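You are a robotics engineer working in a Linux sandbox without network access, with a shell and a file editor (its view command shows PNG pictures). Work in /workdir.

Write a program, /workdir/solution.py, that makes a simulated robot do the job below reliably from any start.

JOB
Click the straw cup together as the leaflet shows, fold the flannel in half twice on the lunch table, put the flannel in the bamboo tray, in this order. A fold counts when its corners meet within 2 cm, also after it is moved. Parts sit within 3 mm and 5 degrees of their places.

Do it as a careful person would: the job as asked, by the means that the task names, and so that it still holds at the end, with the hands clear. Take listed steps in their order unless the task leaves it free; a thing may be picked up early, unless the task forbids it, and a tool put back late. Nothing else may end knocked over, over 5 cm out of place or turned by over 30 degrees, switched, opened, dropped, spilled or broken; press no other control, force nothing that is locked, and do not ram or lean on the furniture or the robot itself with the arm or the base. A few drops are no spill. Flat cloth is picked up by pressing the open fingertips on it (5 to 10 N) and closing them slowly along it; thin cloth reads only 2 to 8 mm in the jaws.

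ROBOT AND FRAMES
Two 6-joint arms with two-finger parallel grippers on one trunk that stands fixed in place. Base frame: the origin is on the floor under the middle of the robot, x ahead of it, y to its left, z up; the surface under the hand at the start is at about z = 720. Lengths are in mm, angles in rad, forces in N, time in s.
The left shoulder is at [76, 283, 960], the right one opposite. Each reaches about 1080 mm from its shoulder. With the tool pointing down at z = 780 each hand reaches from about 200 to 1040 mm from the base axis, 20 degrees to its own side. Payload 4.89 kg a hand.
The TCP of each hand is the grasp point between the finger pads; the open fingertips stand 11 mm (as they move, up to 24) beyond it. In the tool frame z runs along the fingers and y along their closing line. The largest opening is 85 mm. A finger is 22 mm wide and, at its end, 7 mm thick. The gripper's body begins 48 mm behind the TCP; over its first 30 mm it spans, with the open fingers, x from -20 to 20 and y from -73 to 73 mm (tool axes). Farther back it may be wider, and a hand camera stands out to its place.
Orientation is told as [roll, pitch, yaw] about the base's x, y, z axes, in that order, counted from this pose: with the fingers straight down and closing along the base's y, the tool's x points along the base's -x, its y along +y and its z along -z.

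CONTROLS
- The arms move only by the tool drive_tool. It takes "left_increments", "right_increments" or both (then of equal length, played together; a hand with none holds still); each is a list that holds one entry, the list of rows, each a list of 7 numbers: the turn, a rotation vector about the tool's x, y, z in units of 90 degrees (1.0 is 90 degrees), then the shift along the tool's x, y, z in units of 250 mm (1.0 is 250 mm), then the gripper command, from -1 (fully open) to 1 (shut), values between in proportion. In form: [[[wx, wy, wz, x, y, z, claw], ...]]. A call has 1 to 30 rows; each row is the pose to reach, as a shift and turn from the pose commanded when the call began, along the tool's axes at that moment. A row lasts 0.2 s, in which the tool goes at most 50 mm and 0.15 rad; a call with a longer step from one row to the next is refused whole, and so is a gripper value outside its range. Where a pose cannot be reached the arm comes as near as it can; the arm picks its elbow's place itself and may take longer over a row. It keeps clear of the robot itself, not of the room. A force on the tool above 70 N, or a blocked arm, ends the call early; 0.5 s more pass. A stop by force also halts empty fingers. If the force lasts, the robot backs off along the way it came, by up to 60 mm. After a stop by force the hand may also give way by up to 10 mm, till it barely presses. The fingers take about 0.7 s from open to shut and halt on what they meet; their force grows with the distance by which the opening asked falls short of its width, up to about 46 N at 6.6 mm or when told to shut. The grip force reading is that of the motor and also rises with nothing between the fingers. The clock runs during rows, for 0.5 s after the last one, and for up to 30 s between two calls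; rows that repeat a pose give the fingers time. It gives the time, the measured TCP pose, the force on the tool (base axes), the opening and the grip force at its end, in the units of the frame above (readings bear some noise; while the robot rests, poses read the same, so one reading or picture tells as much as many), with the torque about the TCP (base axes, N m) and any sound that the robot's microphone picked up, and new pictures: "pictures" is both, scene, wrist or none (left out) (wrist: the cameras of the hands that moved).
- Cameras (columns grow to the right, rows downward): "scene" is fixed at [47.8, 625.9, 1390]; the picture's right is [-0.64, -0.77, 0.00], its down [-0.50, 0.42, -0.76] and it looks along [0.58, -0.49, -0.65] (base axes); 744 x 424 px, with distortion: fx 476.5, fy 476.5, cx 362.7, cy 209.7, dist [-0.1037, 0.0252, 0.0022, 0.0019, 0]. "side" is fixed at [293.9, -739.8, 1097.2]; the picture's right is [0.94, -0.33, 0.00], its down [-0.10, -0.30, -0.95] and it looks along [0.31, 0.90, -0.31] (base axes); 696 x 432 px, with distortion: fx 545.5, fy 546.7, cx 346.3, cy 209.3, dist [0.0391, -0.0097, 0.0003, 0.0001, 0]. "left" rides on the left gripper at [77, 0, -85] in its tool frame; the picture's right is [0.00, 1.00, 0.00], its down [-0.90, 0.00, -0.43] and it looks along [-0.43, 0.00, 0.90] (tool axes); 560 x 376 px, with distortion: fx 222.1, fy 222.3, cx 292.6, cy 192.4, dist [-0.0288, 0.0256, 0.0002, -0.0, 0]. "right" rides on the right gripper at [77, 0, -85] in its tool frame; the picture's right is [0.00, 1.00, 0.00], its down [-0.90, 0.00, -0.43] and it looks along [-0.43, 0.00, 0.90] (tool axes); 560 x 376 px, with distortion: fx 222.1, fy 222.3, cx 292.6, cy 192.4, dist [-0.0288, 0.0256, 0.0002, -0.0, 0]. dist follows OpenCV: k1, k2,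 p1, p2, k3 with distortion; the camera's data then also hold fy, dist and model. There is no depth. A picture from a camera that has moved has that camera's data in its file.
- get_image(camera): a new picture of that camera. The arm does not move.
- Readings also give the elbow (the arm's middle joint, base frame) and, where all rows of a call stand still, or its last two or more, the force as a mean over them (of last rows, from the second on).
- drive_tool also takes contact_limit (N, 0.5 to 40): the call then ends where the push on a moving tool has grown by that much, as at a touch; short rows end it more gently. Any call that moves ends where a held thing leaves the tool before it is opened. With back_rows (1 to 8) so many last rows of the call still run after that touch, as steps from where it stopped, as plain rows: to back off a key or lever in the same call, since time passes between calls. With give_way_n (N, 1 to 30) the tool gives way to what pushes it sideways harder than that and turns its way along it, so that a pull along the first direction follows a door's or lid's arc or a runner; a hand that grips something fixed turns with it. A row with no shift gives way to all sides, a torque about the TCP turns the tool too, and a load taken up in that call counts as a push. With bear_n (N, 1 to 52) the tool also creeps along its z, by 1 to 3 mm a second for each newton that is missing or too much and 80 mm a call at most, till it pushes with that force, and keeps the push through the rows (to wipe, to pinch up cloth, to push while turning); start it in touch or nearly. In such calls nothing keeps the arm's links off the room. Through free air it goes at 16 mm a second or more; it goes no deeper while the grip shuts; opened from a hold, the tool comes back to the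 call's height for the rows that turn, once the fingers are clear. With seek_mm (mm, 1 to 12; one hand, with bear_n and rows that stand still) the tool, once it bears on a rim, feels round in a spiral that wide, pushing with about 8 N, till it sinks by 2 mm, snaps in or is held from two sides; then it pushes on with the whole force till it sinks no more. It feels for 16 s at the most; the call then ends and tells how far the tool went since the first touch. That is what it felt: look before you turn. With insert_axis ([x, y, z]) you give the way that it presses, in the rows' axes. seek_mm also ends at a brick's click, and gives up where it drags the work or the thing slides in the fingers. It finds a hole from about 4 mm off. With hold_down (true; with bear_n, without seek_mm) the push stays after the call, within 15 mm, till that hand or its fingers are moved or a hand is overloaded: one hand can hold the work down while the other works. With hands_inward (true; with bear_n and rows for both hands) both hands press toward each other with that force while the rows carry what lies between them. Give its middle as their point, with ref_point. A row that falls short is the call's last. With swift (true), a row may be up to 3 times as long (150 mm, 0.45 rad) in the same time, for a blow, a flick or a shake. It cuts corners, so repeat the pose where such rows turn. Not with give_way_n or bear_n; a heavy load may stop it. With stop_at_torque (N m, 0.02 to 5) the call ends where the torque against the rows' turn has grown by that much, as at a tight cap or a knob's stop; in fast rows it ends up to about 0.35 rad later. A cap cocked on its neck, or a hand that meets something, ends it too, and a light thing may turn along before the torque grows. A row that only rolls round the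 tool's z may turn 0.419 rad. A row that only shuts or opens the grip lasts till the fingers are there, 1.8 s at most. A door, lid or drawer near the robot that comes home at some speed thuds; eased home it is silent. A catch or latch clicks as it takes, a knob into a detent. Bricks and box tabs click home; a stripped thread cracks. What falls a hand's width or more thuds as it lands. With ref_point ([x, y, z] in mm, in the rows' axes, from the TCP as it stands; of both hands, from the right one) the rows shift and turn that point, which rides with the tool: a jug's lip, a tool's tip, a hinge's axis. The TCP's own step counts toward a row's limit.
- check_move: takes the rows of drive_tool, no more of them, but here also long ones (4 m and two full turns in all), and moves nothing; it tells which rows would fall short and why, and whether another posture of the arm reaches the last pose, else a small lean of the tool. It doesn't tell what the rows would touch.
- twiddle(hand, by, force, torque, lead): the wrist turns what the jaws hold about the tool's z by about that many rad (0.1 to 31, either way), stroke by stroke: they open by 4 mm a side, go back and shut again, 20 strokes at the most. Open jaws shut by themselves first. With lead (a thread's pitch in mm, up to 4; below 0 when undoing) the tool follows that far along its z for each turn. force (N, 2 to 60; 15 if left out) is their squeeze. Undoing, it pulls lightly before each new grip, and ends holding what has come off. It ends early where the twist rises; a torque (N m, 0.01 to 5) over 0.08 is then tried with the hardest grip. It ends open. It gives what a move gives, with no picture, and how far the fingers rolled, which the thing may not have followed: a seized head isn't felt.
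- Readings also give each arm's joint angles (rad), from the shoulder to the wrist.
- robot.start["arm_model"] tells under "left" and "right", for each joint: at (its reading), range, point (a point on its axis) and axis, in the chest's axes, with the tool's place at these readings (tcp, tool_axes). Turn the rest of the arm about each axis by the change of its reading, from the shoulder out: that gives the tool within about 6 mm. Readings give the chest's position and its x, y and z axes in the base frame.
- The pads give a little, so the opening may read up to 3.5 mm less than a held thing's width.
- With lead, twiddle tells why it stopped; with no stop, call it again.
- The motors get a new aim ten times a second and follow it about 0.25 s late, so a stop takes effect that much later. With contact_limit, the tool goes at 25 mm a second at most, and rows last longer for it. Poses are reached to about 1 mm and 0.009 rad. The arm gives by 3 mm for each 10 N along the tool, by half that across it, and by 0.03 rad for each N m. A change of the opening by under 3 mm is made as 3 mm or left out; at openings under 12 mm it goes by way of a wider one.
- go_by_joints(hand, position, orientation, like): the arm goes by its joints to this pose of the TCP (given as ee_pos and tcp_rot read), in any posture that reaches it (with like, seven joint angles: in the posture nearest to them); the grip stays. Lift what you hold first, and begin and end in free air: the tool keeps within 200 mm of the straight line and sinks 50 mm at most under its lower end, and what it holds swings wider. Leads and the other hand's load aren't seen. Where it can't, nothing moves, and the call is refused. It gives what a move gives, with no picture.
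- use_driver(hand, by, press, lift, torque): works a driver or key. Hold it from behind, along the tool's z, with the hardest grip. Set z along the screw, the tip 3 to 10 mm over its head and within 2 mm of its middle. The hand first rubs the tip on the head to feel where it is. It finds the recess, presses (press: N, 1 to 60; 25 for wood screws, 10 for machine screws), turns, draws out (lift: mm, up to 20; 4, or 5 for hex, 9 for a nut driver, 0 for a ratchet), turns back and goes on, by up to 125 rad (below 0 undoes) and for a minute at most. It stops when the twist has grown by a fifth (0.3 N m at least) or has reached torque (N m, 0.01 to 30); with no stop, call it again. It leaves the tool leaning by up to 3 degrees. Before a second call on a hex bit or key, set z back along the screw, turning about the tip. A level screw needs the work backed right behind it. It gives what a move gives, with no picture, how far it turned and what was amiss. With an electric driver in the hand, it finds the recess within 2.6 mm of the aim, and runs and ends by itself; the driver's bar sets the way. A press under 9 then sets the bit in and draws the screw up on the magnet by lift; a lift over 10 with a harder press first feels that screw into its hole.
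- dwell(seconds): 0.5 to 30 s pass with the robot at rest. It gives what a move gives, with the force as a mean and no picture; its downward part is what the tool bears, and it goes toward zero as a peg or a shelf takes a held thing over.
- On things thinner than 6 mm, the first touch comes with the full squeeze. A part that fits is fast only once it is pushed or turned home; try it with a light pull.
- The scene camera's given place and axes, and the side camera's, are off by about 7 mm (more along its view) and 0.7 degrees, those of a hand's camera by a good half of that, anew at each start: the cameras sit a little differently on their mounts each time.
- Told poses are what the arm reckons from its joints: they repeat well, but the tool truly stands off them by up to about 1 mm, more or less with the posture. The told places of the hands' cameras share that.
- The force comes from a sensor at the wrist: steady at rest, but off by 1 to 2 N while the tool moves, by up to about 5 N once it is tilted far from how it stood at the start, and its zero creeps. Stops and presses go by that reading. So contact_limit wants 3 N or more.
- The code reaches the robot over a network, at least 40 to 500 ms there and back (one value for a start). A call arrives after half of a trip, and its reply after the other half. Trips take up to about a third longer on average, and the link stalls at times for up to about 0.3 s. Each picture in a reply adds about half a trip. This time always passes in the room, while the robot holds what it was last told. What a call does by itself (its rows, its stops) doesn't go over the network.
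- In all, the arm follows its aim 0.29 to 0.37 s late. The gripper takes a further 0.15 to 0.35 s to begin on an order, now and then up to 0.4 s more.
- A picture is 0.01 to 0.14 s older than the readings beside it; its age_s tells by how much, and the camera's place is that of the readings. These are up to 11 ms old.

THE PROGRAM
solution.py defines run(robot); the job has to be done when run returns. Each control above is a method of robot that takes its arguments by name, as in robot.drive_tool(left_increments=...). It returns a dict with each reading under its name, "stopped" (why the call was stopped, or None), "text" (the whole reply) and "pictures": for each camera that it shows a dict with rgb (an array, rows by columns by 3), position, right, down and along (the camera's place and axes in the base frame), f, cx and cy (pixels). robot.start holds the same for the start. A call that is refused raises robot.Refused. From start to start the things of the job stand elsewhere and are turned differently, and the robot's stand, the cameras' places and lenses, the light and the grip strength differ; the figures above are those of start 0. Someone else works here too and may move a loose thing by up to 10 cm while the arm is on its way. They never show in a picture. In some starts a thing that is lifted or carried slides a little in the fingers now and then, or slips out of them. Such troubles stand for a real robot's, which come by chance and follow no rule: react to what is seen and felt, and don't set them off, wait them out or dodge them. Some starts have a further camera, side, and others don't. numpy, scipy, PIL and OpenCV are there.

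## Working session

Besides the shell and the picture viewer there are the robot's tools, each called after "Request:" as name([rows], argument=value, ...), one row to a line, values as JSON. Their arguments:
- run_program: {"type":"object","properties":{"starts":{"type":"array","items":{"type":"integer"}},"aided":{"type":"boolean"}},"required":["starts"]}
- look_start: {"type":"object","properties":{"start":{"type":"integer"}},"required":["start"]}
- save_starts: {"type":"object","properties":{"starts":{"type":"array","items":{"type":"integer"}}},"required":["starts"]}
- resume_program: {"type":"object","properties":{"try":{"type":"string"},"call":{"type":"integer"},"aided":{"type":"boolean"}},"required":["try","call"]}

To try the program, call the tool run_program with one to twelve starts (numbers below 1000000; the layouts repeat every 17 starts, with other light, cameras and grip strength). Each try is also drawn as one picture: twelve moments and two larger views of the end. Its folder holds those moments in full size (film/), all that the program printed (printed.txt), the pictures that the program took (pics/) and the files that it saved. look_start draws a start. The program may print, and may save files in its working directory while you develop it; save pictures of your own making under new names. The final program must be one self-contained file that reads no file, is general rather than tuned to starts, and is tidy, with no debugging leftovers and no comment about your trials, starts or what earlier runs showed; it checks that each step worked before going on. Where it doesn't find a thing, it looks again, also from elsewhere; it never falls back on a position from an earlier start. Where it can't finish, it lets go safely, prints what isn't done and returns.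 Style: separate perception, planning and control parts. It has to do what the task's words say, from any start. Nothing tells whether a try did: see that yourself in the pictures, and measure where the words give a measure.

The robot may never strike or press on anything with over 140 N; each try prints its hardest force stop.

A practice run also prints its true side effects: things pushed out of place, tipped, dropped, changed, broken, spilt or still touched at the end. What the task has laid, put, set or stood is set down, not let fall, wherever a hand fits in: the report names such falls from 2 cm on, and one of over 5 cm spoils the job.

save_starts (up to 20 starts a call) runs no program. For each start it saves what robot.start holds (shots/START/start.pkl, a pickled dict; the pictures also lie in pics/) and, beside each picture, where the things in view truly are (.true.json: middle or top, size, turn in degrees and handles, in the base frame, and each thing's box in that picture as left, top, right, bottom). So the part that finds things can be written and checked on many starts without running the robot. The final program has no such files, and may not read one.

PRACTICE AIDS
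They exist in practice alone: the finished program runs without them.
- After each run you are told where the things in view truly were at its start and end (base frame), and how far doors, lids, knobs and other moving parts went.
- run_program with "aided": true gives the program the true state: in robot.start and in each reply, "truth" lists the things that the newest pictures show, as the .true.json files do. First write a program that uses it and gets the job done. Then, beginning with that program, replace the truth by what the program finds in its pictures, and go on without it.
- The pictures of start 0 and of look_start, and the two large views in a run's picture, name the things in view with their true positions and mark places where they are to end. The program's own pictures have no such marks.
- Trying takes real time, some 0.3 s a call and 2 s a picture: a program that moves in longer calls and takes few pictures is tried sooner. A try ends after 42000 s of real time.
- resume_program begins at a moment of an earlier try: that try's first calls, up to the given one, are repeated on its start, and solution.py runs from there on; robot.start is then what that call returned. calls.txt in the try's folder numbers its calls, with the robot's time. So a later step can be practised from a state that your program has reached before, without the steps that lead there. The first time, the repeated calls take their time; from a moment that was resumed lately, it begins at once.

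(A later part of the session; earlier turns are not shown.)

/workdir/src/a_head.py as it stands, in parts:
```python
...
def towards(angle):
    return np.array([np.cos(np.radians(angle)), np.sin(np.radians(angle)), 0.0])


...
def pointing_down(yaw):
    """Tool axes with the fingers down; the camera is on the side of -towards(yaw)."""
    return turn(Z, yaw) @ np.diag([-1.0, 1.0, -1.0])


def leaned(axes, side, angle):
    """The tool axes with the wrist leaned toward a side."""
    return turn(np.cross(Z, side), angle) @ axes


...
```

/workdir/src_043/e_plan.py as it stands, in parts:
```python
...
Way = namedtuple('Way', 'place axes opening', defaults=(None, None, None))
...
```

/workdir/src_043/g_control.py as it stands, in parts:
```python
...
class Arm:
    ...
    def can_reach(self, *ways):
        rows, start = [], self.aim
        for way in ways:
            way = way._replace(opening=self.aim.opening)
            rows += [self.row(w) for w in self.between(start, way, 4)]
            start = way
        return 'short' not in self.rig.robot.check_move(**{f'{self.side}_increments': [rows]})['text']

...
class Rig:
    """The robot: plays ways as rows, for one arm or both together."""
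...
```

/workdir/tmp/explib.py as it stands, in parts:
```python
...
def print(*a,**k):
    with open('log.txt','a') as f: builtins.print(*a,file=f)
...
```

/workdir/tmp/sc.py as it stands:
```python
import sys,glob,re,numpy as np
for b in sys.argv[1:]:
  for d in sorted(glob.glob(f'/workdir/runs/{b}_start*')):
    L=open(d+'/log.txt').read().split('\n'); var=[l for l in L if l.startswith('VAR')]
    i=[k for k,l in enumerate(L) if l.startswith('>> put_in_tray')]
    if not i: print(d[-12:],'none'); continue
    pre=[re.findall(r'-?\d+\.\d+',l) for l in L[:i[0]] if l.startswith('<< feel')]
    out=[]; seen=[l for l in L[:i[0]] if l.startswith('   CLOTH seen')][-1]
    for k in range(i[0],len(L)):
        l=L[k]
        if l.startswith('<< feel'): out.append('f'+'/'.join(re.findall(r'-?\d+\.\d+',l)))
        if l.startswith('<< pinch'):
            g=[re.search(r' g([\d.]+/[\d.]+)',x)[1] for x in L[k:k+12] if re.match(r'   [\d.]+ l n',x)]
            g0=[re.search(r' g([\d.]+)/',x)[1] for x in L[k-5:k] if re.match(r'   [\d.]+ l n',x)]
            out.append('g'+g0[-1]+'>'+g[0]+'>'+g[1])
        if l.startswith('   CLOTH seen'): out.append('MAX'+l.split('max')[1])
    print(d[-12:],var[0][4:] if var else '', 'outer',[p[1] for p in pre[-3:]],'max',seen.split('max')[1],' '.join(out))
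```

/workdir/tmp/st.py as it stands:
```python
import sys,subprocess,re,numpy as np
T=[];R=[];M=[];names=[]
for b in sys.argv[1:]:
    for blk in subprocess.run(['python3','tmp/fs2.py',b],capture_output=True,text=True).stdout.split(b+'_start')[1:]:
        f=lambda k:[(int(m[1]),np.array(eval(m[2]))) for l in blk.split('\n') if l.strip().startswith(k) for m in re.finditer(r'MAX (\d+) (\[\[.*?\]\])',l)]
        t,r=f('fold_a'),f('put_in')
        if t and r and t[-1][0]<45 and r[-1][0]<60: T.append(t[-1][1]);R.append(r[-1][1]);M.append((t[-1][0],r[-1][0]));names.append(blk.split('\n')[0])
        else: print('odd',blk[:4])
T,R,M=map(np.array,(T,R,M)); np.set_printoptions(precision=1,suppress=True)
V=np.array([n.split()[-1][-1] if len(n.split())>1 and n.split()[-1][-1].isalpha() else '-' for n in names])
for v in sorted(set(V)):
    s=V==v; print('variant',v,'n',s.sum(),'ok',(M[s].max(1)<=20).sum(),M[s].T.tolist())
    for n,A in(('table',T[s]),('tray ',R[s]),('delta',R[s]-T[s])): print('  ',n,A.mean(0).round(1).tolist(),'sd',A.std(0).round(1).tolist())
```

Request:
run_program(starts=[390,391,392,393,394,395,396,397,398,399,400,401], aided=true)

```text
start 390: the program ran to its end; ended at 373 s after 100 calls; force stops 0; side effects: none; picture: runs/044_start390/film.png
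truly, at the start (base frame, mm): two-handled cup holder middle [776.0, -101.0, 756.0], turned -129.0 degrees; white cup liner middle [755.0, -272.0, 773.0], turned -96.0 degrees; purple name band middle [742.0, -367.0, 735.0], turned -96.0 degrees; blue straw middle [742.0, -445.0, 790.0], turned -96.0 degrees; yellow cup lid middle [665.0, -265.0, 742.0], turned -96.0 degrees; pink mouthpiece middle [651.0, -349.0, 743.0], turned -96.0 degrees; green straw cover middle [649.0, -419.0, 762.0], turned -96.0 degrees; flannel middle [695.0, 95.0, 738.0], its own corners [[599.0, 107.0, 723.0], [682.0, 33.0, 723.0], [871.0, 126.0, 723.0], [661.0, 201.0, 725.0]], 38% lying open; lunch table top [850.0, 0.0, 720.0], turned 180.0 degrees; cloth tray top [654.0, 338.0, 725.0], turned -57.0 degrees; cup parts board middle [702.0, -345.0, 742.0], turned -96.0 degrees; bamboo tray middle [654.0, 338.0, 729.0], turned -57.0 degrees
truly, at the end (base frame, mm): two-handled cup holder middle [545.0, -526.0, 756.0], turned -90.0 degrees; white cup liner middle [755.0, -272.0, 773.0], turned -96.0 degrees; purple name band middle [742.0, -367.0, 735.0], turned -96.0 degrees; blue straw middle [742.0, -445.0, 790.0], turned -96.0 degrees; yellow cup lid middle [665.0, -265.0, 742.0], turned -96.0 degrees; pink mouthpiece middle [651.0, -349.0, 743.0], turned -96.0 degrees; green straw cover middle [649.0, -419.0, 762.0], turned -96.0 degrees; flannel middle [657.0, 341.0, 739.0], its own corners [[673.0, 433.0, 728.0], [667.0, 434.0, 743.0], [672.0, 431.0, 739.0], [670.0, 433.0, 733.0]], 27% lying open; lunch table top [850.0, 0.0, 720.0], turned 180.0 degrees; cloth tray top [654.0, 338.0, 725.0], turned -57.0 degrees; bamboo tray middle [654.0, 338.0, 729.0], turned -57.0 degrees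; cup parts board middle [702.0, -345.0, 742.0], turned -96.0 degrees

start 391: the program ran to its end; ended at 343 s after 102 calls; force stops 0; side effects: none; picture: runs/044_start391/film.png
truly, at the start (base frame, mm): two-handled cup holder middle [649.0, -45.0, 756.0], turned -11.0 degrees; white cup liner middle [646.0, -169.0, 773.0], turned -93.0 degrees; purple name band middle [639.0, -264.0, 735.0], turned -93.0 degrees; blue straw middle [644.0, -342.0, 790.0], turned -93.0 degrees; yellow cup lid middle [556.0, -168.0, 742.0], turned -93.0 degrees; pink mouthpiece middle [548.0, -252.0, 743.0], turned -93.0 degrees; green straw cover middle [549.0, -322.0, 762.0], turned -93.0 degrees; flannel middle [595.0, 195.0, 738.0], its own corners [[499.0, 207.0, 723.0], [582.0, 133.0, 723.0], [771.0, 226.0, 723.0], [561.0, 301.0, 725.0]], 38% lying open; lunch table top [750.0, 100.0, 720.0], turned 180.0 degrees; cloth tray top [519.0, 421.0, 725.0], turned -70.0 degrees; cup parts board middle [598.0, -245.0, 742.0], turned -93.0 degrees; bamboo tray middle [519.0, 421.0, 729.0], turned -70.0 degrees; straw cup leaflet middle [914.0, 163.0, 853.0], turned -75.0 degrees
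truly, at the end (base frame, mm): two-handled cup holder middle [450.0, -424.0, 756.0], turned -90.0 degrees; white cup liner middle [646.0, -169.0, 773.0], turned -93.0 degrees; purple name band middle [639.0, -264.0, 735.0], turned -93.0 degrees; blue straw middle [644.0, -342.0, 790.0], turned -93.0 degrees; yellow cup lid middle [556.0, -168.0, 742.0], turned -93.0 degrees; pink mouthpiece middle [548.0, -252.0, 743.0], turned -93.0 degrees; green straw cover middle [549.0, -322.0, 762.0], turned -93.0 degrees; flannel middle [515.0, 412.0, 739.0], its own corners [[544.0, 496.0, 728.0], [539.0, 505.0, 743.0], [543.0, 503.0, 738.0], [547.0, 498.0, 733.0]], 27% lying open; lunch table top [750.0, 100.0, 720.0], turned 180.0 degrees; cloth tray top [519.0, 421.0, 725.0], turned -70.0 degrees; bamboo tray middle [519.0, 421.0, 729.0], turned -70.0 degrees; cup parts board middle [598.0, -245.0, 742.0], turned -93.0 degrees; straw cup leaflet middle [914.0, 163.0, 853.0], turned -75.0 degrees

start 392: the program ran to its end; ended at 347 s after 101 calls; force stops 0; side effects: none; picture: runs/044_start392/film.png
truly, at the start (base frame, mm): two-handled cup holder middle [673.0, -20.0, 756.0], turned 111.0 degrees; white cup liner middle [690.0, -167.0, 773.0], turned -90.0 degrees; purple name band middle [687.0, -263.0, 735.0], turned -90.0 degrees; blue straw middle [695.0, -340.0, 790.0], turned -90.0 degrees; yellow cup lid middle [600.0, -170.0, 742.0], turned -90.0 degrees; pink mouthpiece middle [595.0, -255.0, 743.0], turned -90.0 degrees; green straw cover middle [600.0, -325.0, 762.0], turned -90.0 degrees; flannel middle [645.0, 195.0, 738.0], its own corners [[549.0, 207.0, 723.0], [632.0, 133.0, 723.0], [821.0, 226.0, 723.0],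 [611.0, 301.0, 725.0]], 38% lying open; lunch table top [800.0, 100.0, 720.0], turned 180.0 degrees; cloth tray top [665.0, 436.0, 725.0], turned -86.0 degrees; bamboo tray middle [665.0, 436.0, 729.0], turned -86.0 degrees; cup parts board middle [645.0, -245.0, 742.0], turned -90.0 degrees
truly, at the end (base frame, mm): two-handled cup holder middle [497.0, -422.0, 756.0], turned 90.0 degrees; white cup liner middle [690.0, -167.0, 773.0], turned -90.0 degrees; purple name band middle [687.0, -263.0, 735.0], turned -90.0 degrees; blue straw middle [695.0, -340.0, 790.0], turned -90.0 degrees; yellow cup lid middle [600.0, -170.0, 742.0], turned -90.0 degrees; pink mouthpiece middle [595.0, -255.0, 743.0], turned -90.0 degrees; green straw cover middle [600.0, -325.0, 762.0], turned -90.0 degrees; flannel middle [669.0, 447.0, 737.0], its own corners [[719.0, 525.0, 728.0], [718.0, 522.0, 744.0], [733.0, 519.0, 736.0], [726.0, 526.0, 734.0]], 27% lying open; lunch table top [800.0, 100.0, 720.0], turned 180.0 degrees; cloth tray top [665.0, 436.0, 725.0], turned -86.0 degrees; bamboo tray middle [665.0, 436.0, 729.0], turned -86.0 degrees; cup parts board middle [645.0, -245.0, 742.0], turned -90.0 degrees

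start 393: the program ran to its end; ended at 325 s after 98 calls; force stops 0; side effects: none; picture: runs/044_start393/film.png
truly, at the start (base frame, mm): two-handled cup holder middle [623.0, -55.0, 756.0], turned -2.0 degrees; white cup liner middle [590.0, -217.0, 773.0], turned -90.0 degrees; purple name band middle [587.0, -313.0, 735.0], turned -90.0 degrees; blue straw middle [595.0, -390.0, 790.0], turned -90.0 degrees; yellow cup lid middle [500.0, -220.0, 742.0], turned -90.0 degrees; pink mouthpiece middle [495.0, -305.0, 743.0], turned -90.0 degrees; green straw cover middle [500.0, -375.0, 762.0], turned -90.0 degrees; flannel middle [545.0, 143.0, 740.0], its own corners [[450.0, 157.0, 723.0], [532.0, 83.0, 723.0], [719.0, 176.0, 723.0], [507.0, 241.0, 757.0]], 35% lying open; lunch table top [700.0, 50.0, 720.0], turned 180.0 degrees; cloth tray top [563.0, 322.0, 725.0], turned -93.0 degrees; cup parts board middle [545.0, -295.0, 742.0], turned -90.0 degrees; bamboo tray middle [563.0, 322.0, 729.0], turned -93.0 degrees; straw cup leaflet middle [868.0, 147.0, 853.0], turned -104.0 degrees
truly, at the end (base frame, mm): two-handled cup holder middle [398.0, -470.0, 756.0], turned -90.0 degrees; white cup liner middle [590.0, -217.0, 773.0], turned -90.0 degrees; purple name band middle [587.0, -313.0, 735.0], turned -90.0 degrees; blue straw middle [595.0, -390.0, 790.0], turned -90.0 degrees; yellow cup lid middle [500.0, -220.0, 742.0], turned -90.0 degrees; pink mouthpiece middle [495.0, -305.0, 743.0], turned -90.0 degrees; green straw cover middle [500.0, -375.0, 762.0], turned -90.0 degrees; flannel middle [554.0, 328.0, 739.0], its own corners [[600.0, 363.0, 728.0], [611.0, 402.0, 731.0], [641.0, 390.0, 728.0], [627.0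, 396.0, 729.0]], 28% lying open; lunch table top [700.0, 50.0, 720.0], turned 180.0 degrees; cloth tray top [563.0, 322.0, 725.0], turned -93.0 degrees; bamboo tray middle [563.0, 322.0, 729.0], turned -93.0 degrees; cup parts board middle [545.0, -295.0, 742.0], turned -90.0 degrees; straw cup leaflet middle [868.0, 147.0, 853.0], turned -104.0 degrees

start 394: the program ran to its end; ended at 331 s after 98 calls; force stops 0; side effects: none; picture: runs/044_start394/film.png
truly, at the start (base frame, mm): two-handled cup holder middle [764.0, -62.0, 756.0], turned -139.0 degrees; white cup liner middle [761.0, -222.0, 773.0], turned -95.0 degrees; purple name band middle [750.0, -317.0, 735.0], turned -95.0 degrees; blue straw middle [752.0, -395.0, 790.0], turned -95.0 degrees; yellow cup lid middle [671.0, -218.0, 742.0], turned -95.0 degrees; pink mouthpiece middle [659.0, -302.0, 743.0], turned -95.0 degrees; green straw cover middle [658.0, -372.0, 762.0], turned -95.0 degrees; flannel middle [695.0, 145.0, 738.0], its own corners [[599.0, 157.0, 723.0], [682.0, 83.0, 723.0], [871.0, 176.0, 723.0], [661.0, 251.0, 725.0]], 38% lying open; lunch table top [850.0, 50.0, 720.0], turned 180.0 degrees; cloth tray top [612.0, 354.0, 725.0], turned -65.0 degrees; cup parts board middle [710.0, -296.0, 742.0], turned -95.0 degrees; bamboo tray middle [612.0, 354.0, 729.0], turned -65.0 degrees
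truly, at the end (base frame, mm): two-handled cup holder middle [546.0, -478.0, 756.0], turned -90.0 degrees; white cup liner middle [761.0, -222.0, 773.0], turned -95.0 degrees; purple name band middle [750.0, -317.0, 735.0], turned -95.0 degrees; blue straw middle [752.0, -395.0, 790.0], turned -95.0 degrees; yellow cup lid middle [671.0, -218.0, 742.0], turned -95.0 degrees; pink mouthpiece middle [659.0, -302.0, 743.0], turned -95.0 degrees; green straw cover middle [658.0, -372.0, 762.0], turned -95.0 degrees; flannel middle [618.0, 362.0, 738.0], its own corners [[640.0, 459.0, 728.0], [634.0, 452.0, 740.0], [644.0, 444.0, 740.0], [639.0, 455.0, 734.0]], 26% lying open; lunch table top [850.0, 50.0, 720.0], turned 180.0 degrees; cloth tray top [612.0, 354.0, 725.0], turned -65.0 degrees; bamboo tray middle [612.0, 354.0, 729.0], turned -65.0 degrees; cup parts board middle [710.0, -296.0, 742.0], turned -95.0 degrees

start 395: the program ran to its end; ended at 366 s after 102 calls; force stops 0; side effects: none; picture: runs/044_start395/film.png
truly, at the start (base frame, mm): two-handled cup holder middle [733.0, -114.0, 756.0], turned 162.0 degrees; white cup liner middle [740.0, -267.0, 773.0], turned -90.0 degrees; purple name band middle [737.0, -363.0, 735.0], turned -90.0 degrees; blue straw middle [745.0, -440.0, 790.0], turned -90.0 degrees; yellow cup lid middle [650.0, -270.0, 742.0], turned -90.0 degrees; pink mouthpiece middle [586.0, -273.0, 728.0], turned -20.0 degrees; green straw cover middle [650.0, -425.0, 762.0], turned -90.0 degrees; flannel middle [695.0, 95.0, 738.0], its own corners [[599.0, 107.0, 723.0], [682.0, 33.0, 723.0], [871.0, 126.0, 723.0], [661.0, 201.0, 725.0]], 38% lying open; lunch table top [850.0, 0.0, 720.0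], turned 180.0 degrees; cloth tray top [611.0, 342.0, 725.0], turned -60.0 degrees; bamboo tray middle [611.0, 342.0, 729.0], turned -60.0 degrees; cup parts board middle [695.0, -345.0, 742.0], turned -90.0 degrees
truly, at the end (base frame, mm): two-handled cup holder middle [547.0, -520.0, 756.0], turned 90.0 degrees; white cup liner middle [740.0, -267.0, 773.0], turned -90.0 degrees; purple name band middle [737.0, -363.0, 735.0], turned -90.0 degrees; blue straw middle [745.0, -440.0, 790.0], turned -90.0 degrees; yellow cup lid middle [650.0, -270.0, 742.0], turned -90.0 degrees; pink mouthpiece middle [586.0, -273.0, 728.0], turned -20.0 degrees; green straw cover middle [650.0, -425.0, 762.0], turned -90.0 degrees; flannel middle [605.0, 343.0, 738.0], its own corners [[622.0, 434.0, 728.0], [619.0, 435.0, 741.0], [641.0, 434.0, 734.0], [626.0, 435.0, 733.0]], 27% lying open; lunch table top [850.0, 0.0, 720.0], turned 180.0 degrees; cloth tray top [611.0, 342.0, 725.0], turned -60.0 degrees; bamboo tray middle [611.0, 342.0, 729.0], turned -60.0 degrees; cup parts board middle [695.0, -345.0, 742.0], turned -90.0 degrees

start 396: the program ran to its end; ended at 329 s after 96 calls; force stops 0; side effects: none; picture: runs/044_start396/film.png
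truly, at the start (base frame, mm): two-handled cup holder middle [703.0, -32.0, 756.0], turned 85.0 degrees; white cup liner middle [746.0, -168.0, 773.0], turned -94.0 degrees; purple name band middle [736.0, -263.0, 735.0], turned -94.0 degrees; blue straw middle [739.0, -341.0, 790.0], turned -94.0 degrees; yellow cup lid middle [656.0, -165.0, 742.0], turned -94.0 degrees; pink mouthpiece middle [645.0, -249.0, 743.0], turned -94.0 degrees; green straw cover middle [645.0, -319.0, 762.0], turned -94.0 degrees; flannel middle [696.0, 194.0, 739.0], its own corners [[600.0, 207.0, 723.0], [682.0, 133.0, 723.0], [871.0, 224.0, 723.0], [663.0, 288.0, 757.0]], 36% lying open; lunch table top [850.0, 100.0, 720.0], turned 180.0 degrees; cloth tray top [705.0, 381.0, 725.0], turned -86.0 degrees; cup parts board middle [696.0, -243.0, 742.0], turned -94.0 degrees; bamboo tray middle [705.0, 381.0, 729.0], turned -86.0 degrees
truly, at the end (base frame, mm): two-handled cup holder middle [547.0, -424.0, 756.0], turned 90.0 degrees; white cup liner middle [746.0, -168.0, 773.0], turned -94.0 degrees; purple name band middle [736.0, -263.0, 735.0], turned -94.0 degrees; blue straw middle [739.0, -341.0, 790.0], turned -94.0 degrees; yellow cup lid middle [656.0, -165.0, 742.0], turned -94.0 degrees; pink mouthpiece middle [645.0, -249.0, 743.0], turned -94.0 degrees; green straw cover middle [645.0, -319.0, 762.0], turned -94.0 degrees; flannel middle [706.0, 381.0, 737.0], its own corners [[761.0, 458.0, 728.0], [757.0, 456.0, 744.0], [765.0, 451.0, 743.0], [774.0, 453.0, 728.0]], 27% lying open; lunch table top [850.0, 100.0, 720.0], turned 180.0 degrees; cloth tray top [705.0, 381.0, 725.0], turned -86.0 degrees; bamboo tray middle [705.0, 381.0, 729.0], turned -86.0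 degrees; cup parts board middle [696.0, -243.0, 742.0], turned -94.0 degrees; straw cup leaflet middle [1005.0, 68.0, 853.0], turned -102.0 degrees

start 397: the program ran to its end; ended at 339 s after 101 calls; force stops 0; side effects: none; picture: runs/044_start397/film.png
truly, at the start (base frame, mm): two-handled cup holder middle [713.0, -18.0, 756.0], turned 83.0 degrees; white cup liner middle [745.0, -168.0, 773.0], turned -84.0 degrees; purple name band middle [751.0, -263.0, 735.0], turned -84.0 degrees; blue straw middle [767.0, -339.0, 790.0], turned -84.0 degrees; yellow cup lid middle [656.0, -179.0, 742.0], turned -84.0 degrees; pink mouthpiece middle [577.0, -191.0, 728.0], turned -60.0 degrees; green straw cover middle [671.0, -334.0, 762.0], turned -84.0 degrees; flannel middle [695.0, 195.0, 738.0], its own corners [[599.0, 207.0, 723.0], [682.0, 133.0, 723.0], [871.0, 226.0, 723.0], [665.0, 300.0, 724.0]], 37% lying open; lunch table top [850.0, 100.0, 720.0], turned 180.0 degrees; cloth tray top [651.0, 406.0, 725.0], turned -83.0 degrees; bamboo tray middle [651.0, 406.0, 729.0], turned -83.0 degrees; cup parts board middle [708.0, -250.0, 742.0], turned -84.0 degrees; straw cup leaflet middle [1029.0, 120.0, 853.0], turned -104.0 degrees
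truly, at the end (base frame, mm): two-handled cup holder middle [543.0, -431.0, 756.0], turned 90.0 degrees; white cup liner middle [745.0, -168.0, 773.0], turned -84.0 degrees; purple name band middle [751.0, -263.0, 735.0], turned -84.0 degrees; blue straw middle [767.0, -339.0, 790.0], turned -84.0 degrees; yellow cup lid middle [656.0, -179.0, 742.0], turned -84.0 degrees; pink mouthpiece middle [577.0, -191.0, 728.0], turned -60.0 degrees; green straw cover middle [671.0, -334.0, 762.0], turned -84.0 degrees; flannel middle [655.0, 405.0, 739.0], its own corners [[701.0, 488.0, 728.0], [694.0, 486.0, 746.0], [688.0, 483.0, 741.0], [705.0, 489.0, 735.0]], 26% lying open; lunch table top [850.0, 100.0, 720.0], turned 180.0 degrees; cloth tray top [651.0, 406.0, 725.0], turned -83.0 degrees; bamboo tray middle [651.0, 406.0, 729.0], turned -83.0 degrees; cup parts board middle [708.0, -250.0, 742.0], turned -84.0 degrees; straw cup leaflet middle [1029.0, 120.0, 853.0], turned -104.0 degrees

start 398: the program ran to its end; ended at 414 s after 124 calls; force stops 0; side effects: none; picture: runs/044_start398/film.png
truly, at the start (base frame, mm): two-handled cup holder middle [690.0, -163.0, 756.0], turned 174.0 degrees; white cup liner middle [690.0, -317.0, 773.0], turned -90.0 degrees; purple name band middle [731.0, -418.0, 734.0], turned -90.0 degrees; blue straw middle [695.0, -490.0, 790.0], turned -90.0 degrees; yellow cup lid middle [600.0, -320.0, 742.0], turned -90.0 degrees; pink mouthpiece middle [755.0, -325.0, 728.0], turned -67.0 degrees; green straw cover middle [600.0, -475.0, 762.0], turned -90.0 degrees; flannel middle [646.0, 39.0, 741.0], its own corners [[523.0, 43.0, 729.0], [632.0, -13.0, 723.0], [795.0, 11.0, 724.0], [627.0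, 156.0, 728.0]], 34% lying open; lunch table top [800.0, -50.0, 720.0], turned -180.0 degrees; cloth tray top [647.0, 211.0, 725.0], turned -78.0 degrees; bamboo tray middle [647.0, 211.0, 729.0], turned -78.0 degrees; cup parts board middle [645.0, -395.0, 742.0], turned -90.0 degrees
truly, at the end (base frame, mm): two-handled cup holder middle [499.0, -570.0, 756.0], turned 90.0 degrees; white cup liner middle [693.0, -328.0, 773.0], turned -87.0 degrees; purple name band middle [731.0, -418.0, 734.0], turned -90.0 degrees; blue straw middle [695.0, -490.0, 790.0], turned -90.0 degrees; yellow cup lid middle [600.0, -320.0, 742.0], turned -90.0 degrees; pink mouthpiece middle [755.0, -325.0, 728.0], turned -67.0 degrees; green straw cover middle [600.0, -475.0, 762.0], turned -90.0 degrees; flannel middle [654.0, 206.0, 738.0], its own corners [[715.0, 287.0, 728.0], [689.0, 291.0, 733.0], [691.0, 294.0, 744.0], [691.0, 283.0, 728.0]], 27% lying open; lunch table top [800.0, -50.0, 720.0], turned -180.0 degrees; cloth tray top [647.0, 211.0, 725.0], turned -78.0 degrees; bamboo tray middle [647.0, 211.0, 729.0], turned -78.0 degrees; cup parts board middle [645.0, -395.0, 742.0], turned -90.0 degrees; straw cup leaflet middle [975.0, -120.0, 853.0], turned -103.0 degrees

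start 399: the program ran to its end; ended at 397 s after 123 calls; force stops 0; side effects: none; picture: runs/044_start399/film.png
truly, at the start (base frame, mm): two-handled cup holder middle [749.0, 29.0, 756.0], turned -30.0 degrees; white cup liner middle [738.0, -118.0, 773.0], turned -91.0 degrees; purple name band middle [734.0, -214.0, 735.0], turned -91.0 degrees; blue straw middle [742.0, -291.0, 790.0], turned -91.0 degrees; yellow cup lid middle [648.0, -120.0, 742.0], turned -91.0 degrees; pink mouthpiece middle [642.0, -205.0, 743.0], turned -91.0 degrees; green straw cover middle [647.0, -275.0, 762.0], turned -91.0 degrees; flannel middle [696.0, 245.0, 739.0], its own corners [[599.0, 257.0, 723.0], [682.0, 183.0, 723.0], [871.0, 276.0, 723.0], [661.0, 352.0, 725.0]], 38% lying open; lunch table top [850.0, 150.0, 720.0], turned -180.0 degrees; cloth tray top [711.0, 453.0, 725.0], turned -101.0 degrees; bamboo tray middle [711.0, 453.0, 729.0], turned -101.0 degrees; straw cup leaflet middle [1020.0, 261.0, 853.0], turned -108.0 degrees; cup parts board middle [693.0, -196.0, 742.0], turned -91.0 degrees
truly, at the end (base frame, mm): two-handled cup holder middle [545.0, -372.0, 756.0], turned -90.0 degrees; white cup liner middle [738.0, -118.0, 773.0], turned -91.0 degrees; purple name band middle [734.0, -214.0, 735.0], turned -91.0 degrees; blue straw middle [742.0, -291.0, 790.0], turned -91.0 degrees; yellow cup lid middle [648.0, -120.0, 742.0], turned -91.0 degrees; pink mouthpiece middle [642.0, -205.0, 743.0], turned -91.0 degrees; green straw cover middle [647.0, -275.0, 762.0], turned -91.0 degrees; flannel middle [711.0, 452.0, 738.0], its own corners [[777.0, 504.0, 728.0], [774.0, 519.0, 735.0], [801.0, 497.0, 732.0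], [793.0, 500.0, 729.0]], 29% lying open; lunch table top [850.0, 150.0, 720.0], turned -180.0 degrees; cloth tray top [711.0, 453.0, 725.0], turned -101.0 degrees; bamboo tray middle [711.0, 453.0, 729.0], turned -101.0 degrees; cup parts board middle [693.0, -196.0, 742.0], turned -91.0 degrees; straw cup leaflet middle [1020.0, 261.0, 853.0], turned -108.0 degrees

start 400: the program ran to its end; ended at 361 s after 102 calls; force stops 0; side effects: none; picture: runs/044_start400/film.png
truly, at the start (base frame, mm): two-handled cup holder middle [707.0, -201.0, 756.0], turned -3.0 degrees; white cup liner middle [687.0, -318.0, 773.0], turned -92.0 degrees; purple name band middle [681.0, -414.0, 735.0], turned -92.0 degrees; blue straw middle [686.0, -491.0, 790.0], turned -92.0 degrees; yellow cup lid middle [597.0, -318.0, 742.0], turned -92.0 degrees; pink mouthpiece middle [589.0, -403.0, 743.0], turned -92.0 degrees; green straw cover middle [592.0, -473.0, 762.0], turned -92.0 degrees; flannel middle [645.0, 45.0, 738.0], its own corners [[549.0, 57.0, 723.0], [632.0, -17.0, 723.0], [821.0, 76.0, 723.0], [611.0, 151.0, 725.0]], 38% lying open; lunch table top [800.0, -50.0, 720.0], turned 180.0 degrees; cloth tray top [546.0, 285.0, 725.0], turned -93.0 degrees; cup parts board middle [639.0, -394.0, 742.0], turned -92.0 degrees; bamboo tray middle [546.0, 285.0, 729.0], turned -93.0 degrees
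truly, at the end (base frame, mm): two-handled cup holder middle [498.0, -565.0, 756.0], turned -90.0 degrees; white cup liner middle [687.0, -318.0, 773.0], turned -92.0 degrees; purple name band middle [681.0, -414.0, 735.0], turned -92.0 degrees; blue straw middle [686.0, -491.0, 790.0], turned -92.0 degrees; yellow cup lid middle [597.0, -318.0, 742.0], turned -92.0 degrees; pink mouthpiece middle [589.0, -403.0, 743.0], turned -92.0 degrees; green straw cover middle [592.0, -473.0, 762.0], turned -92.0 degrees; flannel middle [537.0, 279.0, 739.0], its own corners [[464.0, 341.0, 728.0], [468.0, 342.0, 745.0], [472.0, 345.0, 737.0], [467.0, 340.0, 734.0]], 26% lying open; lunch table top [800.0, -50.0, 720.0], turned 180.0 degrees; cloth tray top [546.0, 285.0, 725.0], turned -93.0 degrees; bamboo tray middle [546.0, 285.0, 729.0], turned -93.0 degrees; cup parts board middle [639.0, -394.0, 742.0], turned -92.0 degrees

start 401: the program ran to its end; ended at 463 s after 131 calls; force stops 0; side effects: none; picture: runs/044_start401/film.png
truly, at the start (base frame, mm): two-handled cup holder middle [752.0, -77.0, 756.0], turned -5.0 degrees; white cup liner middle [800.0, -220.0, 769.0], turned 107.0 degrees; purple name band middle [737.0, -313.0, 735.0], turned -90.0 degrees; blue straw middle [745.0, -390.0, 790.0], turned -90.0 degrees; yellow cup lid middle [650.0, -220.0, 742.0], turned -90.0 degrees; pink mouthpiece middle [645.0, -305.0, 743.0], turned -90.0 degrees; green straw cover middle [650.0, -375.0, 762.0], turned -90.0 degrees; flannel middle [695.0, 145.0, 739.0], its own corners [[599.0, 157.0, 723.0], [682.0, 83.0, 723.0], [870.0, 173.0, 723.0], [658.0, 243.0, 744.0]], 37% lying open; lunch table top [850.0, 50.0, 720.0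], turned -180.0 degrees; cloth tray top [637.0, 355.0, 725.0], turned -103.0 degrees; cup parts board middle [695.0, -295.0, 742.0], turned -90.0 degrees; bamboo tray middle [637.0, 355.0, 729.0], turned -103.0 degrees
truly, at the end (base frame, mm): two-handled cup holder middle [545.0, -471.0, 756.0], turned -90.0 degrees; white cup liner middle [800.0, -220.0, 769.0], turned 107.0 degrees; purple name band middle [737.0, -313.0, 735.0], turned -90.0 degrees; blue straw middle [745.0, -390.0, 790.0], turned -90.0 degrees; yellow cup lid middle [650.0, -220.0, 742.0], turned -90.0 degrees; pink mouthpiece middle [645.0, -305.0, 743.0], turned -90.0 degrees; green straw cover middle [650.0, -375.0, 762.0], turned -90.0 degrees; flannel middle [643.0, 360.0, 737.0], its own corners [[713.0, 419.0, 728.0], [701.0, 428.0, 737.0], [724.0, 415.0, 738.0], [721.0, 419.0, 734.0]], 27% lying open; lunch table top [850.0, 50.0, 720.0], turned -180.0 degrees; cloth tray top [637.0, 355.0, 725.0], turned -103.0 degrees; bamboo tray middle [637.0, 355.0, 729.0], turned -103.0 degrees; cup parts board middle [695.0, -295.0, 742.0], turned -90.0 degrees; straw cup leaflet middle [1033.0, 112.0, 853.0], turned -80.0 degrees
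```

```bash
cd /workdir; python3 tmp/fs2.py 044; python3 tmp/st.py 044; python3 tmp/sc.py 044
```

```text
044_start390 16M 
   spread: (0.38 y117 t55) (0.42 y-32 t51) f4/-0 g4.9 f4/0 g6.7 (1.0 y-8 t13 [293,299,298,298]r8) 
   fold_o: f6/0 f5/-0 g2.3 z15,13 g3,4 s-8,28 t32 [287,145,302,143]r7 
   fold_a: f8/0 g6.7 MAX 9 [[5,-8],[3,0],[0,0]] z[3,8,13,31] t38 [147,144,139,147]r8 
   put_in: f14/-0 g11.9 MAX 6 [[2,-2],[-1,-2],[4,-4]] z[8,13,19,23] t42 [150,158,154,152]r11
044_start391 0M 
   spread: (0.38 y217 t55) (0.42 y65 t51) f4/-1 g4.9 f5/0 g5.6 (1.0 y94 t10 [296,301,298,297]r8) 
   fold_o: SLIDE (1.0 y74 t10 [300,304,301,290]r10) f5/0 f4/-1 g3.5 z15,15 g0,4 s-6,30 t32 [295,143,302,145]r9 
   fold_a: f8/0 g6.3 MAX 5 [[1,-5],[2,-3],[-1,-2]] z[3,9,15,33] t40 [150,147,140,143]r10 
   put_in: f14/-1 g11.9 MAX 11 [[0,4],[7,2],[10,0]] z[8,13,18,23] t42 [155,159,160,153]r12
044_start392 1M 
   spread: (0.38 y217 t55) (0.41 y57 t51) f4/-0 g5.5 f3/-1 g7.6 (0.99 y42 t11 [292,298,297,299]r8) 
   fold_o: SLIDE (1.0 y60 t11 [301,288,299,299]r8) f4/-0 f4/-1 g3.6 z14,14 g0,8 s4,32 t27 [298,143,301,146]r9 
   fold_a: f7/-1 g6.5 MAX 11 [[2,4],[6,9],[3,0]] z[3,9,15,33] t36 [153,147,156,145]r9 
   put_in: f13/-1 g12.0 MAX 15 [[0,7],[-8,13],[-3,-1]] z[8,14,16,24] t36 [143,150,152,160]r12
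044_start393 2M 
   spread: (0.35 y164 t54) (0.4 y11 t50) f8/-1 g3.6 f4/-0 g3.6 (1.0 y19 t11 [292,297,292,299]r8) 
   fold_o: f4/-0 f4/-1 g3.6 z21,12 g0,10 s-6,32 t27 [291,145,298,146]r10 
   fold_a: f7/-0 g6.4 MAX 16 [[6,0],[2,14],[5,-2]] z[3,9,8,30] t37 [158,150,156,148]r11 
   put_in: f13/-1 g10.8 MAX 49 [[34,25],[29,40],[39,9]] z[8,9,8,11] t39 [143,152,153,180]r18
044_start394 3M 
   spread: (0.38 y167 t55) (0.41 y21 t50) f4/-0 g3.9 f4/-1 g6.5 (1.0 y14 t13 [294,297,298,297]r8) 
   fold_o: f5/-0 f4/-0 g2.3 z15,17 g2,-5 s-8,30 t38 [288,145,299,145]r7 
   fold_a: f7/-0 g7.5 MAX 12 [[2,-7],[-1,-12],[2,-8]] z[3,9,15,33] t41 [138,154,149,148]r7 
   put_in: f13/-1 g11.7 MAX 16 [[-3,-3],[-15,-5],[-3,-9]] z[8,14,20,20] t38 [159,154,152,143]r9
044_start395 4M 
   spread: (0.38 y117 t55) (0.42 y-40 t50) f5/0 g3.6 f4/-1 g7.3 (1.0 y-76 t14 [294,292,299,302]r9) 
   fold_o: SLIDE (1.0 y-39 t14 [300,288,299,299]r6) f4/-1 f5/0 g3.6 z16,21 g-1,0 s1,31 t30 [294,143,299,145]r6 
   fold_a: f7/-0 g6.9 MAX 7 [[1,2],[-1,7],[4,2]] z[3,9,14,28] t38 [151,155,141,149]r7 
   put_in: f13/-1 g13.2 MAX 22 [[-1,4],[-10,16],[2,-2]] z[8,13,14,21] t42 [157,144,155,169]r18
044_start396 5M 
   spread: (0.36 y213 t55) (0.39 y77 t50) f5/0 g4.0 f4/0 g7.5 (1.0 y80 t11 [295,298,300,296]r8) 
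   fold_o: f5/0 f5/0 g3.6 z25,14 g-9,4 s3,39 t31 [303,143,296,146]r9 
   fold_a: f8/-0 g6.8 MAX 7 [[-3,6],[-5,4],[-4,0]] z[3,16,21,32] t35 [151,152,142,146]r7 
   put_in: f15/-0 g12.3 MAX 17 [[-6,12],[-7,3],[-2,-4]] z[8,8,23,24] t37 [147,145,151,148]r9
044_start397 6M 
   spread: (0.37 y216 t55) (0.4 y63 t52) f5/-0 g4.5 f3/-1 g6.9 (1.0 y39 t12 [296,294,296,299]r10) 
   fold_o: SLIDE (0.99 y64 t12 [301,289,298,299]r10) f4/-0 f5/-0 g2.4 z16,19 g1,6 s-2,42 t40 [299,142,299,147]r9 
   fold_a: f7/-0 g6.3 MAX 12 [[2,-2],[5,-11],[1,0]] z[3,9,14,29] t46 [131,148,143,137]r10 
   put_in: f13/-1 g11.1 MAX 18 [[0,4],[-1,-14],[0,-7]] z[8,15,21,26] t48 [151,158,157,144]r9
044_start398 7M 
   spread: (0.34 y49 t56) (0.36 y-98 t52) f10/-0 g6.4 f4/-1 g5.2 (0.93 y-96 t47 [299,286,256,304]r12) 
   spread: (0.93 y-96 t47 [299,287,258,304]r13) f4/-1 g5.2 f4/-0 g3.6 (1.0 y-92 t19 [296,302,297,295]r8) 
   fold_o: f5/-0 f4/-1 g2.8 z13,14 g-3,6 s-2,26 t24 [295,144,298,148]r10 
   fold_a: f7/-0 g6.4 MAX 8 [[-3,-1],[4,-4],[-4,-4]] z[3,11,16,23] t35 [142,153,148,144]r6 
   put_in: f14/-1 g10.4 MAX 26 [[-4,24],[8,1],[10,3]] z[8,8,13,24] t44 [149,145,154,170]r18
044_start399 8M 
   spread: (0.38 y267 t55) (0.39 y111 t51) f7/0 g3.6 f4/0 g8.0 (1.0 y98 t12 [294,299,299,297]r7) 
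   fold_o: f5/-0 f5/0 g3.2 z15,17 g4,1 s-8,33 t30 [291,138,300,147]r9 
   fold_a: f7/-0 g7.1 MAX 8 [[4,-7],[2,0],[6,-1]] z[3,9,14,31] t37 [138,152,148,154]r6 
   put_in: f14/-0 g9.2 MAX 19 [[7,1],[2,14],[15,1]] z[3,8,12,18] t37 [151,153,149,150]r11 f14/-1 g9.7 MAX 20 [[5,-4],[0,11],[14,-2]] z[3,7,10,16] t37 [152,150,150,156]r14 f13/-1 g9.7 MAX 35 [[-1,16],[-3,25],[14,-6]] z[8,9,12,15] t39 [154,150,153,173]r20
044_start400 9M 
   spread: (0.38 y67 t55) (0.39 y-83 t52) f4/-0 g5.3 f4/-0 g6.5 (1.0 y-60 t12 [294,298,297,300]r9) 
   fold_o: SLIDE (1.0 y-76 t10 [299,301,300,291]r9) f5/0 f5/0 g2.4 z14,17 g1,3 s-9,31 t32 [291,143,302,145]r7 
   fold_a: f8/0 g6.7 MAX 12 [[2,-7],[-1,4],[0,5]] z[3,9,15,31] t38 [147,150,142,148]r6 
   put_in: f14/-1 g11.3 MAX 9 [[-3,-1],[-8,4],[-4,1]] z[8,14,17,25] t43 [151,150,154,147]r11
044_start401 10M 
   spread: (0.37 y164 t55) (0.39 y10 t52) f4/-1 g3.4 f4/-0 g4.6 (1.0 y-14 t12 [294,294,295,300]r7) 
   fold_o: SLIDE (1.0 y12 t11 [301,289,298,298]r6) f4/-0 f4/-1 g2.3 z25,13 g-4,8 s-4,29 t28 [295,144,299,146]r9 
   fold_a: f8/-1 g7.2 MAX 16 [[3,2],[5,10],[3,-7]] z[3,9,13,32] t37 [162,147,148,147]r8 
   put_in: f13/-1 g9.9 MAX 20 [[7,4],[3,12],[14,-5]] z[3,9,13,22] t34 [161,148,152,155]r15 f13/-1 g11.8 MAX 26 [[1,8],[-3,11],[8,-13]] z[8,14,18,17] t37 [147,157,159,165]r16
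variant M n 12 ok 7 [[9, 5, 11, 16, 12, 7, 7, 12, 8, 8, 12, 16], [6, 11, 15, 49, 16, 22, 17, 18, 26, 35, 9, 26]]
   table [[1.8, -1.9], [1.8, 1.5], [1.2, -1.4]] sd [[2.6, 4.6], [3.1, 7.8], [3.1, 3.5]]
   tray  [[1.6, 8.2], [-1.0, 7.8], [6.2, -2.8]] sd [[10.0, 9.0], [11.0, 13.8], [11.4, 5.6]]
   delta [[-0.2, 10.1], [-2.8, 6.3], [5.0, -1.3]] sd [[8.6, 8.4], [10.6, 9.3], [10.7, 5.2]]
044_start390 16 M outer ['0.49', '-0.11', '0.38'] max  9 f14.15/-0.28 g11.9>9.9/44.0>9.6/44.2 MAX 6
044_start391 0 M outer ['0.19', '-0.51', '0.08'] max  5 f13.85/-0.68 g11.9>11.2/43.3>11.2/44.1 MAX 11
044_start392 1 M outer ['-0.31', '-0.81', '-0.62'] max  11 f12.65/-0.98 g12.0>11.6/30.2>11.2/29.1 MAX 15
044_start393 2 M outer ['-0.21', '-0.81', '-0.22'] max  16 f13.45/-0.88 g10.8>10.0/38.0>9.6/36.4 MAX 49
044_start394 3 M outer ['-0.41', '-0.21', '-0.32'] max  12 f13.25/-0.78 g11.7>11.2/34.2>10.9/33.4 MAX 16
044_start395 4 M outer ['-0.51', '0.19', '-0.42'] max  7 f13.15/-1.18 g13.2>12.9/23.2>12.9/22.8 MAX 22
044_start396 5 M outer ['0.19', '0.09', '-0.02'] max  7 f14.75/-0.28 g12.3>11.6/30.0>11.2/28.9 MAX 17
044_start397 6 M outer ['-0.41', '-0.21', '-0.32'] max  12 f13.45/-0.68 g11.1>10.8/45.8>10.5/45.9 MAX 18
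044_start398 7 M outer ['-0.31', '-0.51', '-0.22'] max  8 f13.85/-0.88 g10.4>10.0/29.4>10.0/28.6 MAX 26
044_start399 8 M outer ['-0.11', '0.29', '-0.32'] max  8 f13.75/-0.48 g9.2>8.4/35.1>70.4/0.1 MAX 19 f13.75/-0.68 g9.7>8.8/33.0>70.4/0.1 MAX 20 f13.35/-0.58 g9.7>9.2/36.4>8.8/36.9 MAX 35
044_start400 9 M outer ['0.19', '0.09', '0.28'] max  12 f13.85/-0.58 g11.3>10.3/32.5>10.3/32.1 MAX 9
044_start401 10 M outer ['-0.21', '-0.91', '-0.52'] max  16 f13.45/-0.68 g9.9>9.1/41.4>70.3/0.1 MAX 20 f12.95/-1.18 g11.8>11.0/32.1>11.0/30.6 MAX 26
```

```bash
cd /workdir; cat src/e_plan.py | sed -n 1,75p; cat > tmp/probe.py <<'E'


def run(robot):
    rig = Rig(robot); arm = rig.left
    for x in (285, 335, 385, 435):
        for y in (60, 165, 275):
            line = f'{x} {y}: '
            for hd in (135, 157, 180):
                line += f' hd{hd} '
                for flip in (0, 180):
                    for th in (25, 35, 45, 60):
                        out = towards(hd); yaw = hd - 90 - flip
                        w = Way(np.array([x, y, 25.0]), leaned(pointing_down(yaw), out, th), 85)
                        up = Way(np.array([x + 60, y, 150.0]), pointing_down(yaw), 85)
                        try: ok = arm.can_reach(up, w)
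                        except Exception as e: ok = None
                        line += {True: '#', False: '.', None: 'E'}[ok]
                    line += ' '
            print(line)
E
python3 tmp/build.py probe; grep -n "def within_reach" -A14 src/*.py | head -40
```

```text
# ---------------------------------------------------------------------------
# Planning: where things are, and how the hand gets at them
# ---------------------------------------------------------------------------

Way = namedtuple('Way', 'place axes opening', defaults=(None, None, None))


class Scene:
    """What is known of the table."""

    def __init__(self):
        self.edge = None        # x of the table's near edge
        self.board = None
        self.stand = None       # foot of the straw's stand
        self.handles = 0.0      # heading of the holder's handles
        self.bodies = {}        # by kind, wherever they were last seen
        self.in_cup = []        # kinds that have been fitted

    def may_hold_a_part(self, place):
        left_end = self.board.corners[:, 1].max() + 230 if self.board else 300
        return self.edge < place[0] < self.edge + 445 and -850 < place[1] < left_end

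    def inset(self, points):
        """How far these points lie inside the board's outline."""
        local = (np.atleast_2d(points) - self.board.centre) @ turn(Z, self.board.heading)
        return (np.array(BOARD_SIDES) / 2 - np.abs(local[:, :2])).min(1)

    def level(self, points):
        """Height of the table or the board under these points."""
        return BOARD_THICKNESS * (self.inset(points) > -3)

    def sure_level(self, body):
        """Height of what a part stands on, or None near the board's edge."""
        inset = self.inset(body.middle)[0]
        return BOARD_THICKNESS if inset > 18 else 0.0 if inset < -18 - body.kind.radius else None

    def move_board(self, board):
        if self.stand is not None:
            spin = turn(Z, wrap(board.heading - self.board.heading, 180))
            self.stand = at(board.centre + spin @ (self.stand - self.board.centre), 0)
        self.board = board

    def place_cup(self, place):
        for kind in [HOLDER] + self.in_cup:
            self.bodies[kind] = Body(kind, at(place, kind.seat), Z)

    def board_edge(self):
        corners = self.board.corners
        return np.vstack([np.linspace(a, b, 70) for a, b in zip(corners, np.roll(corners, -1, 0))])

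    def obstacles(self, *without):
        points = [body.surface() for kind, body in self.bodies.items() if kind not in without]
        if HOLDER in self.bodies and HOLDER not in without:
            points += [handle_points(self.bodies[HOLDER], self.handles + a) for a in (-7, 0, 7)]
        if self.stand is not None:
            points.append([self.stand + 10 * towards(a) + STAND_TOP * Z for a in range(0, 360, 30)])
        return np.vstack(points)

    @property
    def cup(self):
        return self.bodies[HOLDER].foot

    @property
    def cup_face(self):
        """The part by which the cup is best known from above."""
        return next((kind for kind in (LID, LINER) if kind in self.in_cup), HOLDER)

    @property
    def cup_top(self):
        return max([HANDLE_TOP] + [kind.seat + kind.height for kind in self.in_cup])

    @property
    def free_spot(self):
        """A place beside the board that is free once the holder has left it."""
        return np.array([self.edge + 210, self.board.corners[:, 1].max() + 100, 0])
2046 lines
src/e_plan.py:101:def within_reach(way, base):
src/e_plan.py-102-    return way._replace(place=way.place + overreach(way, base) * unit(base - at(way.place, 0)))
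src/e_plan.py-103-
src/e_plan.py-104-
src/e_plan.py-105-def camera_above(place, height, yaw):
src/e_plan.py-106-    return Way(at(place, height) - pointing_down(yaw) @ CAMERA_PLACE, pointing_down(yaw), WIDE_OPEN)
src/e_plan.py-107-
src/e_plan.py-108-
src/e_plan.py-109-def camera_on(place, height, base):
src/e_plan.py-110-    """The pose that shows a place clear of the fingers, from as nearly above as the arm reaches."""
src/e_plan.py-111-    eye = at(base + unit(at(place, 0) - base) * min(distance(place, base), 750), height)
src/e_plan.py-112-    ray = at(place, 0) - eye
src/e_plan.py-113-    axes = turn(np.cross(-Z, ray), angle_between(-Z, ray)) @ leaned(pointing_down(0), X, 8)
src/e_plan.py-114-    return Way(eye - axes @ CAMERA_PLACE, axes, WIDE_OPEN)
src/e_plan.py-115-
```

Request:
run_program(starts=[2], aided=true)

```text
start 2: the program ran to its end; ended at 56 s after 288 calls; force stops 0; side effects: none; picture: runs/045_start2/film.png
truly, at the start (base frame, mm): two-handled cup holder middle [623.0, -55.0, 756.0], turned -2.0 degrees; white cup liner middle [590.0, -217.0, 773.0], turned -90.0 degrees; purple name band middle [587.0, -313.0, 735.0], turned -90.0 degrees; blue straw middle [595.0, -390.0, 790.0], turned -90.0 degrees; yellow cup lid middle [500.0, -220.0, 742.0], turned -90.0 degrees; pink mouthpiece middle [495.0, -305.0, 743.0], turned -90.0 degrees; green straw cover middle [500.0, -375.0, 762.0], turned -90.0 degrees; flannel middle [545.0, 143.0, 740.0], its own corners [[450.0, 157.0, 723.0], [532.0, 83.0, 723.0], [719.0, 177.0, 723.0], [507.0, 241.0, 757.0]], 35% lying open; lunch table top [700.0, 50.0, 720.0], turned -180.0 degrees; cloth tray top [563.0, 322.0, 725.0], turned -93.0 degrees; straw cup leaflet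 middle [868.0, 147.0, 853.0], turned -104.0 degrees; bamboo tray middle [563.0, 322.0, 729.0], turned -93.0 degrees; cup parts board middle [545.0, -295.0, 742.0], turned -90.0 degrees
truly, at the end (base frame, mm): two-handled cup holder middle [623.0, -55.0, 756.0], turned -2.0 degrees; white cup liner middle [590.0, -217.0, 773.0], turned -90.0 degrees; purple name band middle [587.0, -313.0, 735.0], turned -90.0 degrees; blue straw middle [595.0, -390.0, 790.0], turned -90.0 degrees; yellow cup lid middle [500.0, -220.0, 742.0], turned -90.0 degrees; pink mouthpiece middle [495.0, -305.0, 743.0], turned -90.0 degrees; green straw cover middle [500.0, -375.0, 762.0], turned -90.0 degrees; flannel middle [545.0, 143.0, 740.0], its own corners [[450.0, 157.0, 723.0], [532.0, 83.0, 723.0], [719.0, 177.0, 723.0], [507.0, 241.0, 757.0]], 35% lying open; lunch table top [700.0, 50.0, 720.0], turned -180.0 degrees; cloth tray top [563.0, 322.0, 725.0], turned -93.0 degrees; straw cup leaflet middle [868.0, 147.0, 853.0], turned -104.0 degrees; bamboo tray middle [563.0, 322.0, 729.0], turned -93.0 degrees; cup parts board middle [545.0, -295.0, 742.0], turned -90.0 degrees
285 60:  hd135 ##.. ##..  hd157 ##.. ##..  hd180 ###. ###. 
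285 165:  hd135 .... ....  hd157 .... ....  hd180 #... #... 
285 275:  hd135 .... ....  hd157 .... ....  hd180 .... .... 
335 60:  hd135 ##.. ##..  hd157 ##.. ##..  hd180 ###. ###. 
335 165:  hd135 #... #...  hd157 #... #...  hd180 ##.. ##.. 
335 275:  hd135 .... ....  hd157 .... ....  hd180 .... .... 
385 60:  hd135 ###. ###.  hd157 ##.. ##..  hd180 ###. ###. 
385 165:  hd135 ##.. ##..  hd157 ##.. ##..  hd180 ##.. ##.. 
385 275:  hd135 .... ....  hd157 .... ....  hd180 .... .... 
435 60:  hd135 #### ####  hd157 ###. ###.  hd180 ###. ###. 
435 165:  hd135 ###. ###.  hd157 ###. ###.  hd180 ###. ###. 
435 275:  hd135 ##.. ##..  hd157 #... #...  hd180 ##.. ##..
```

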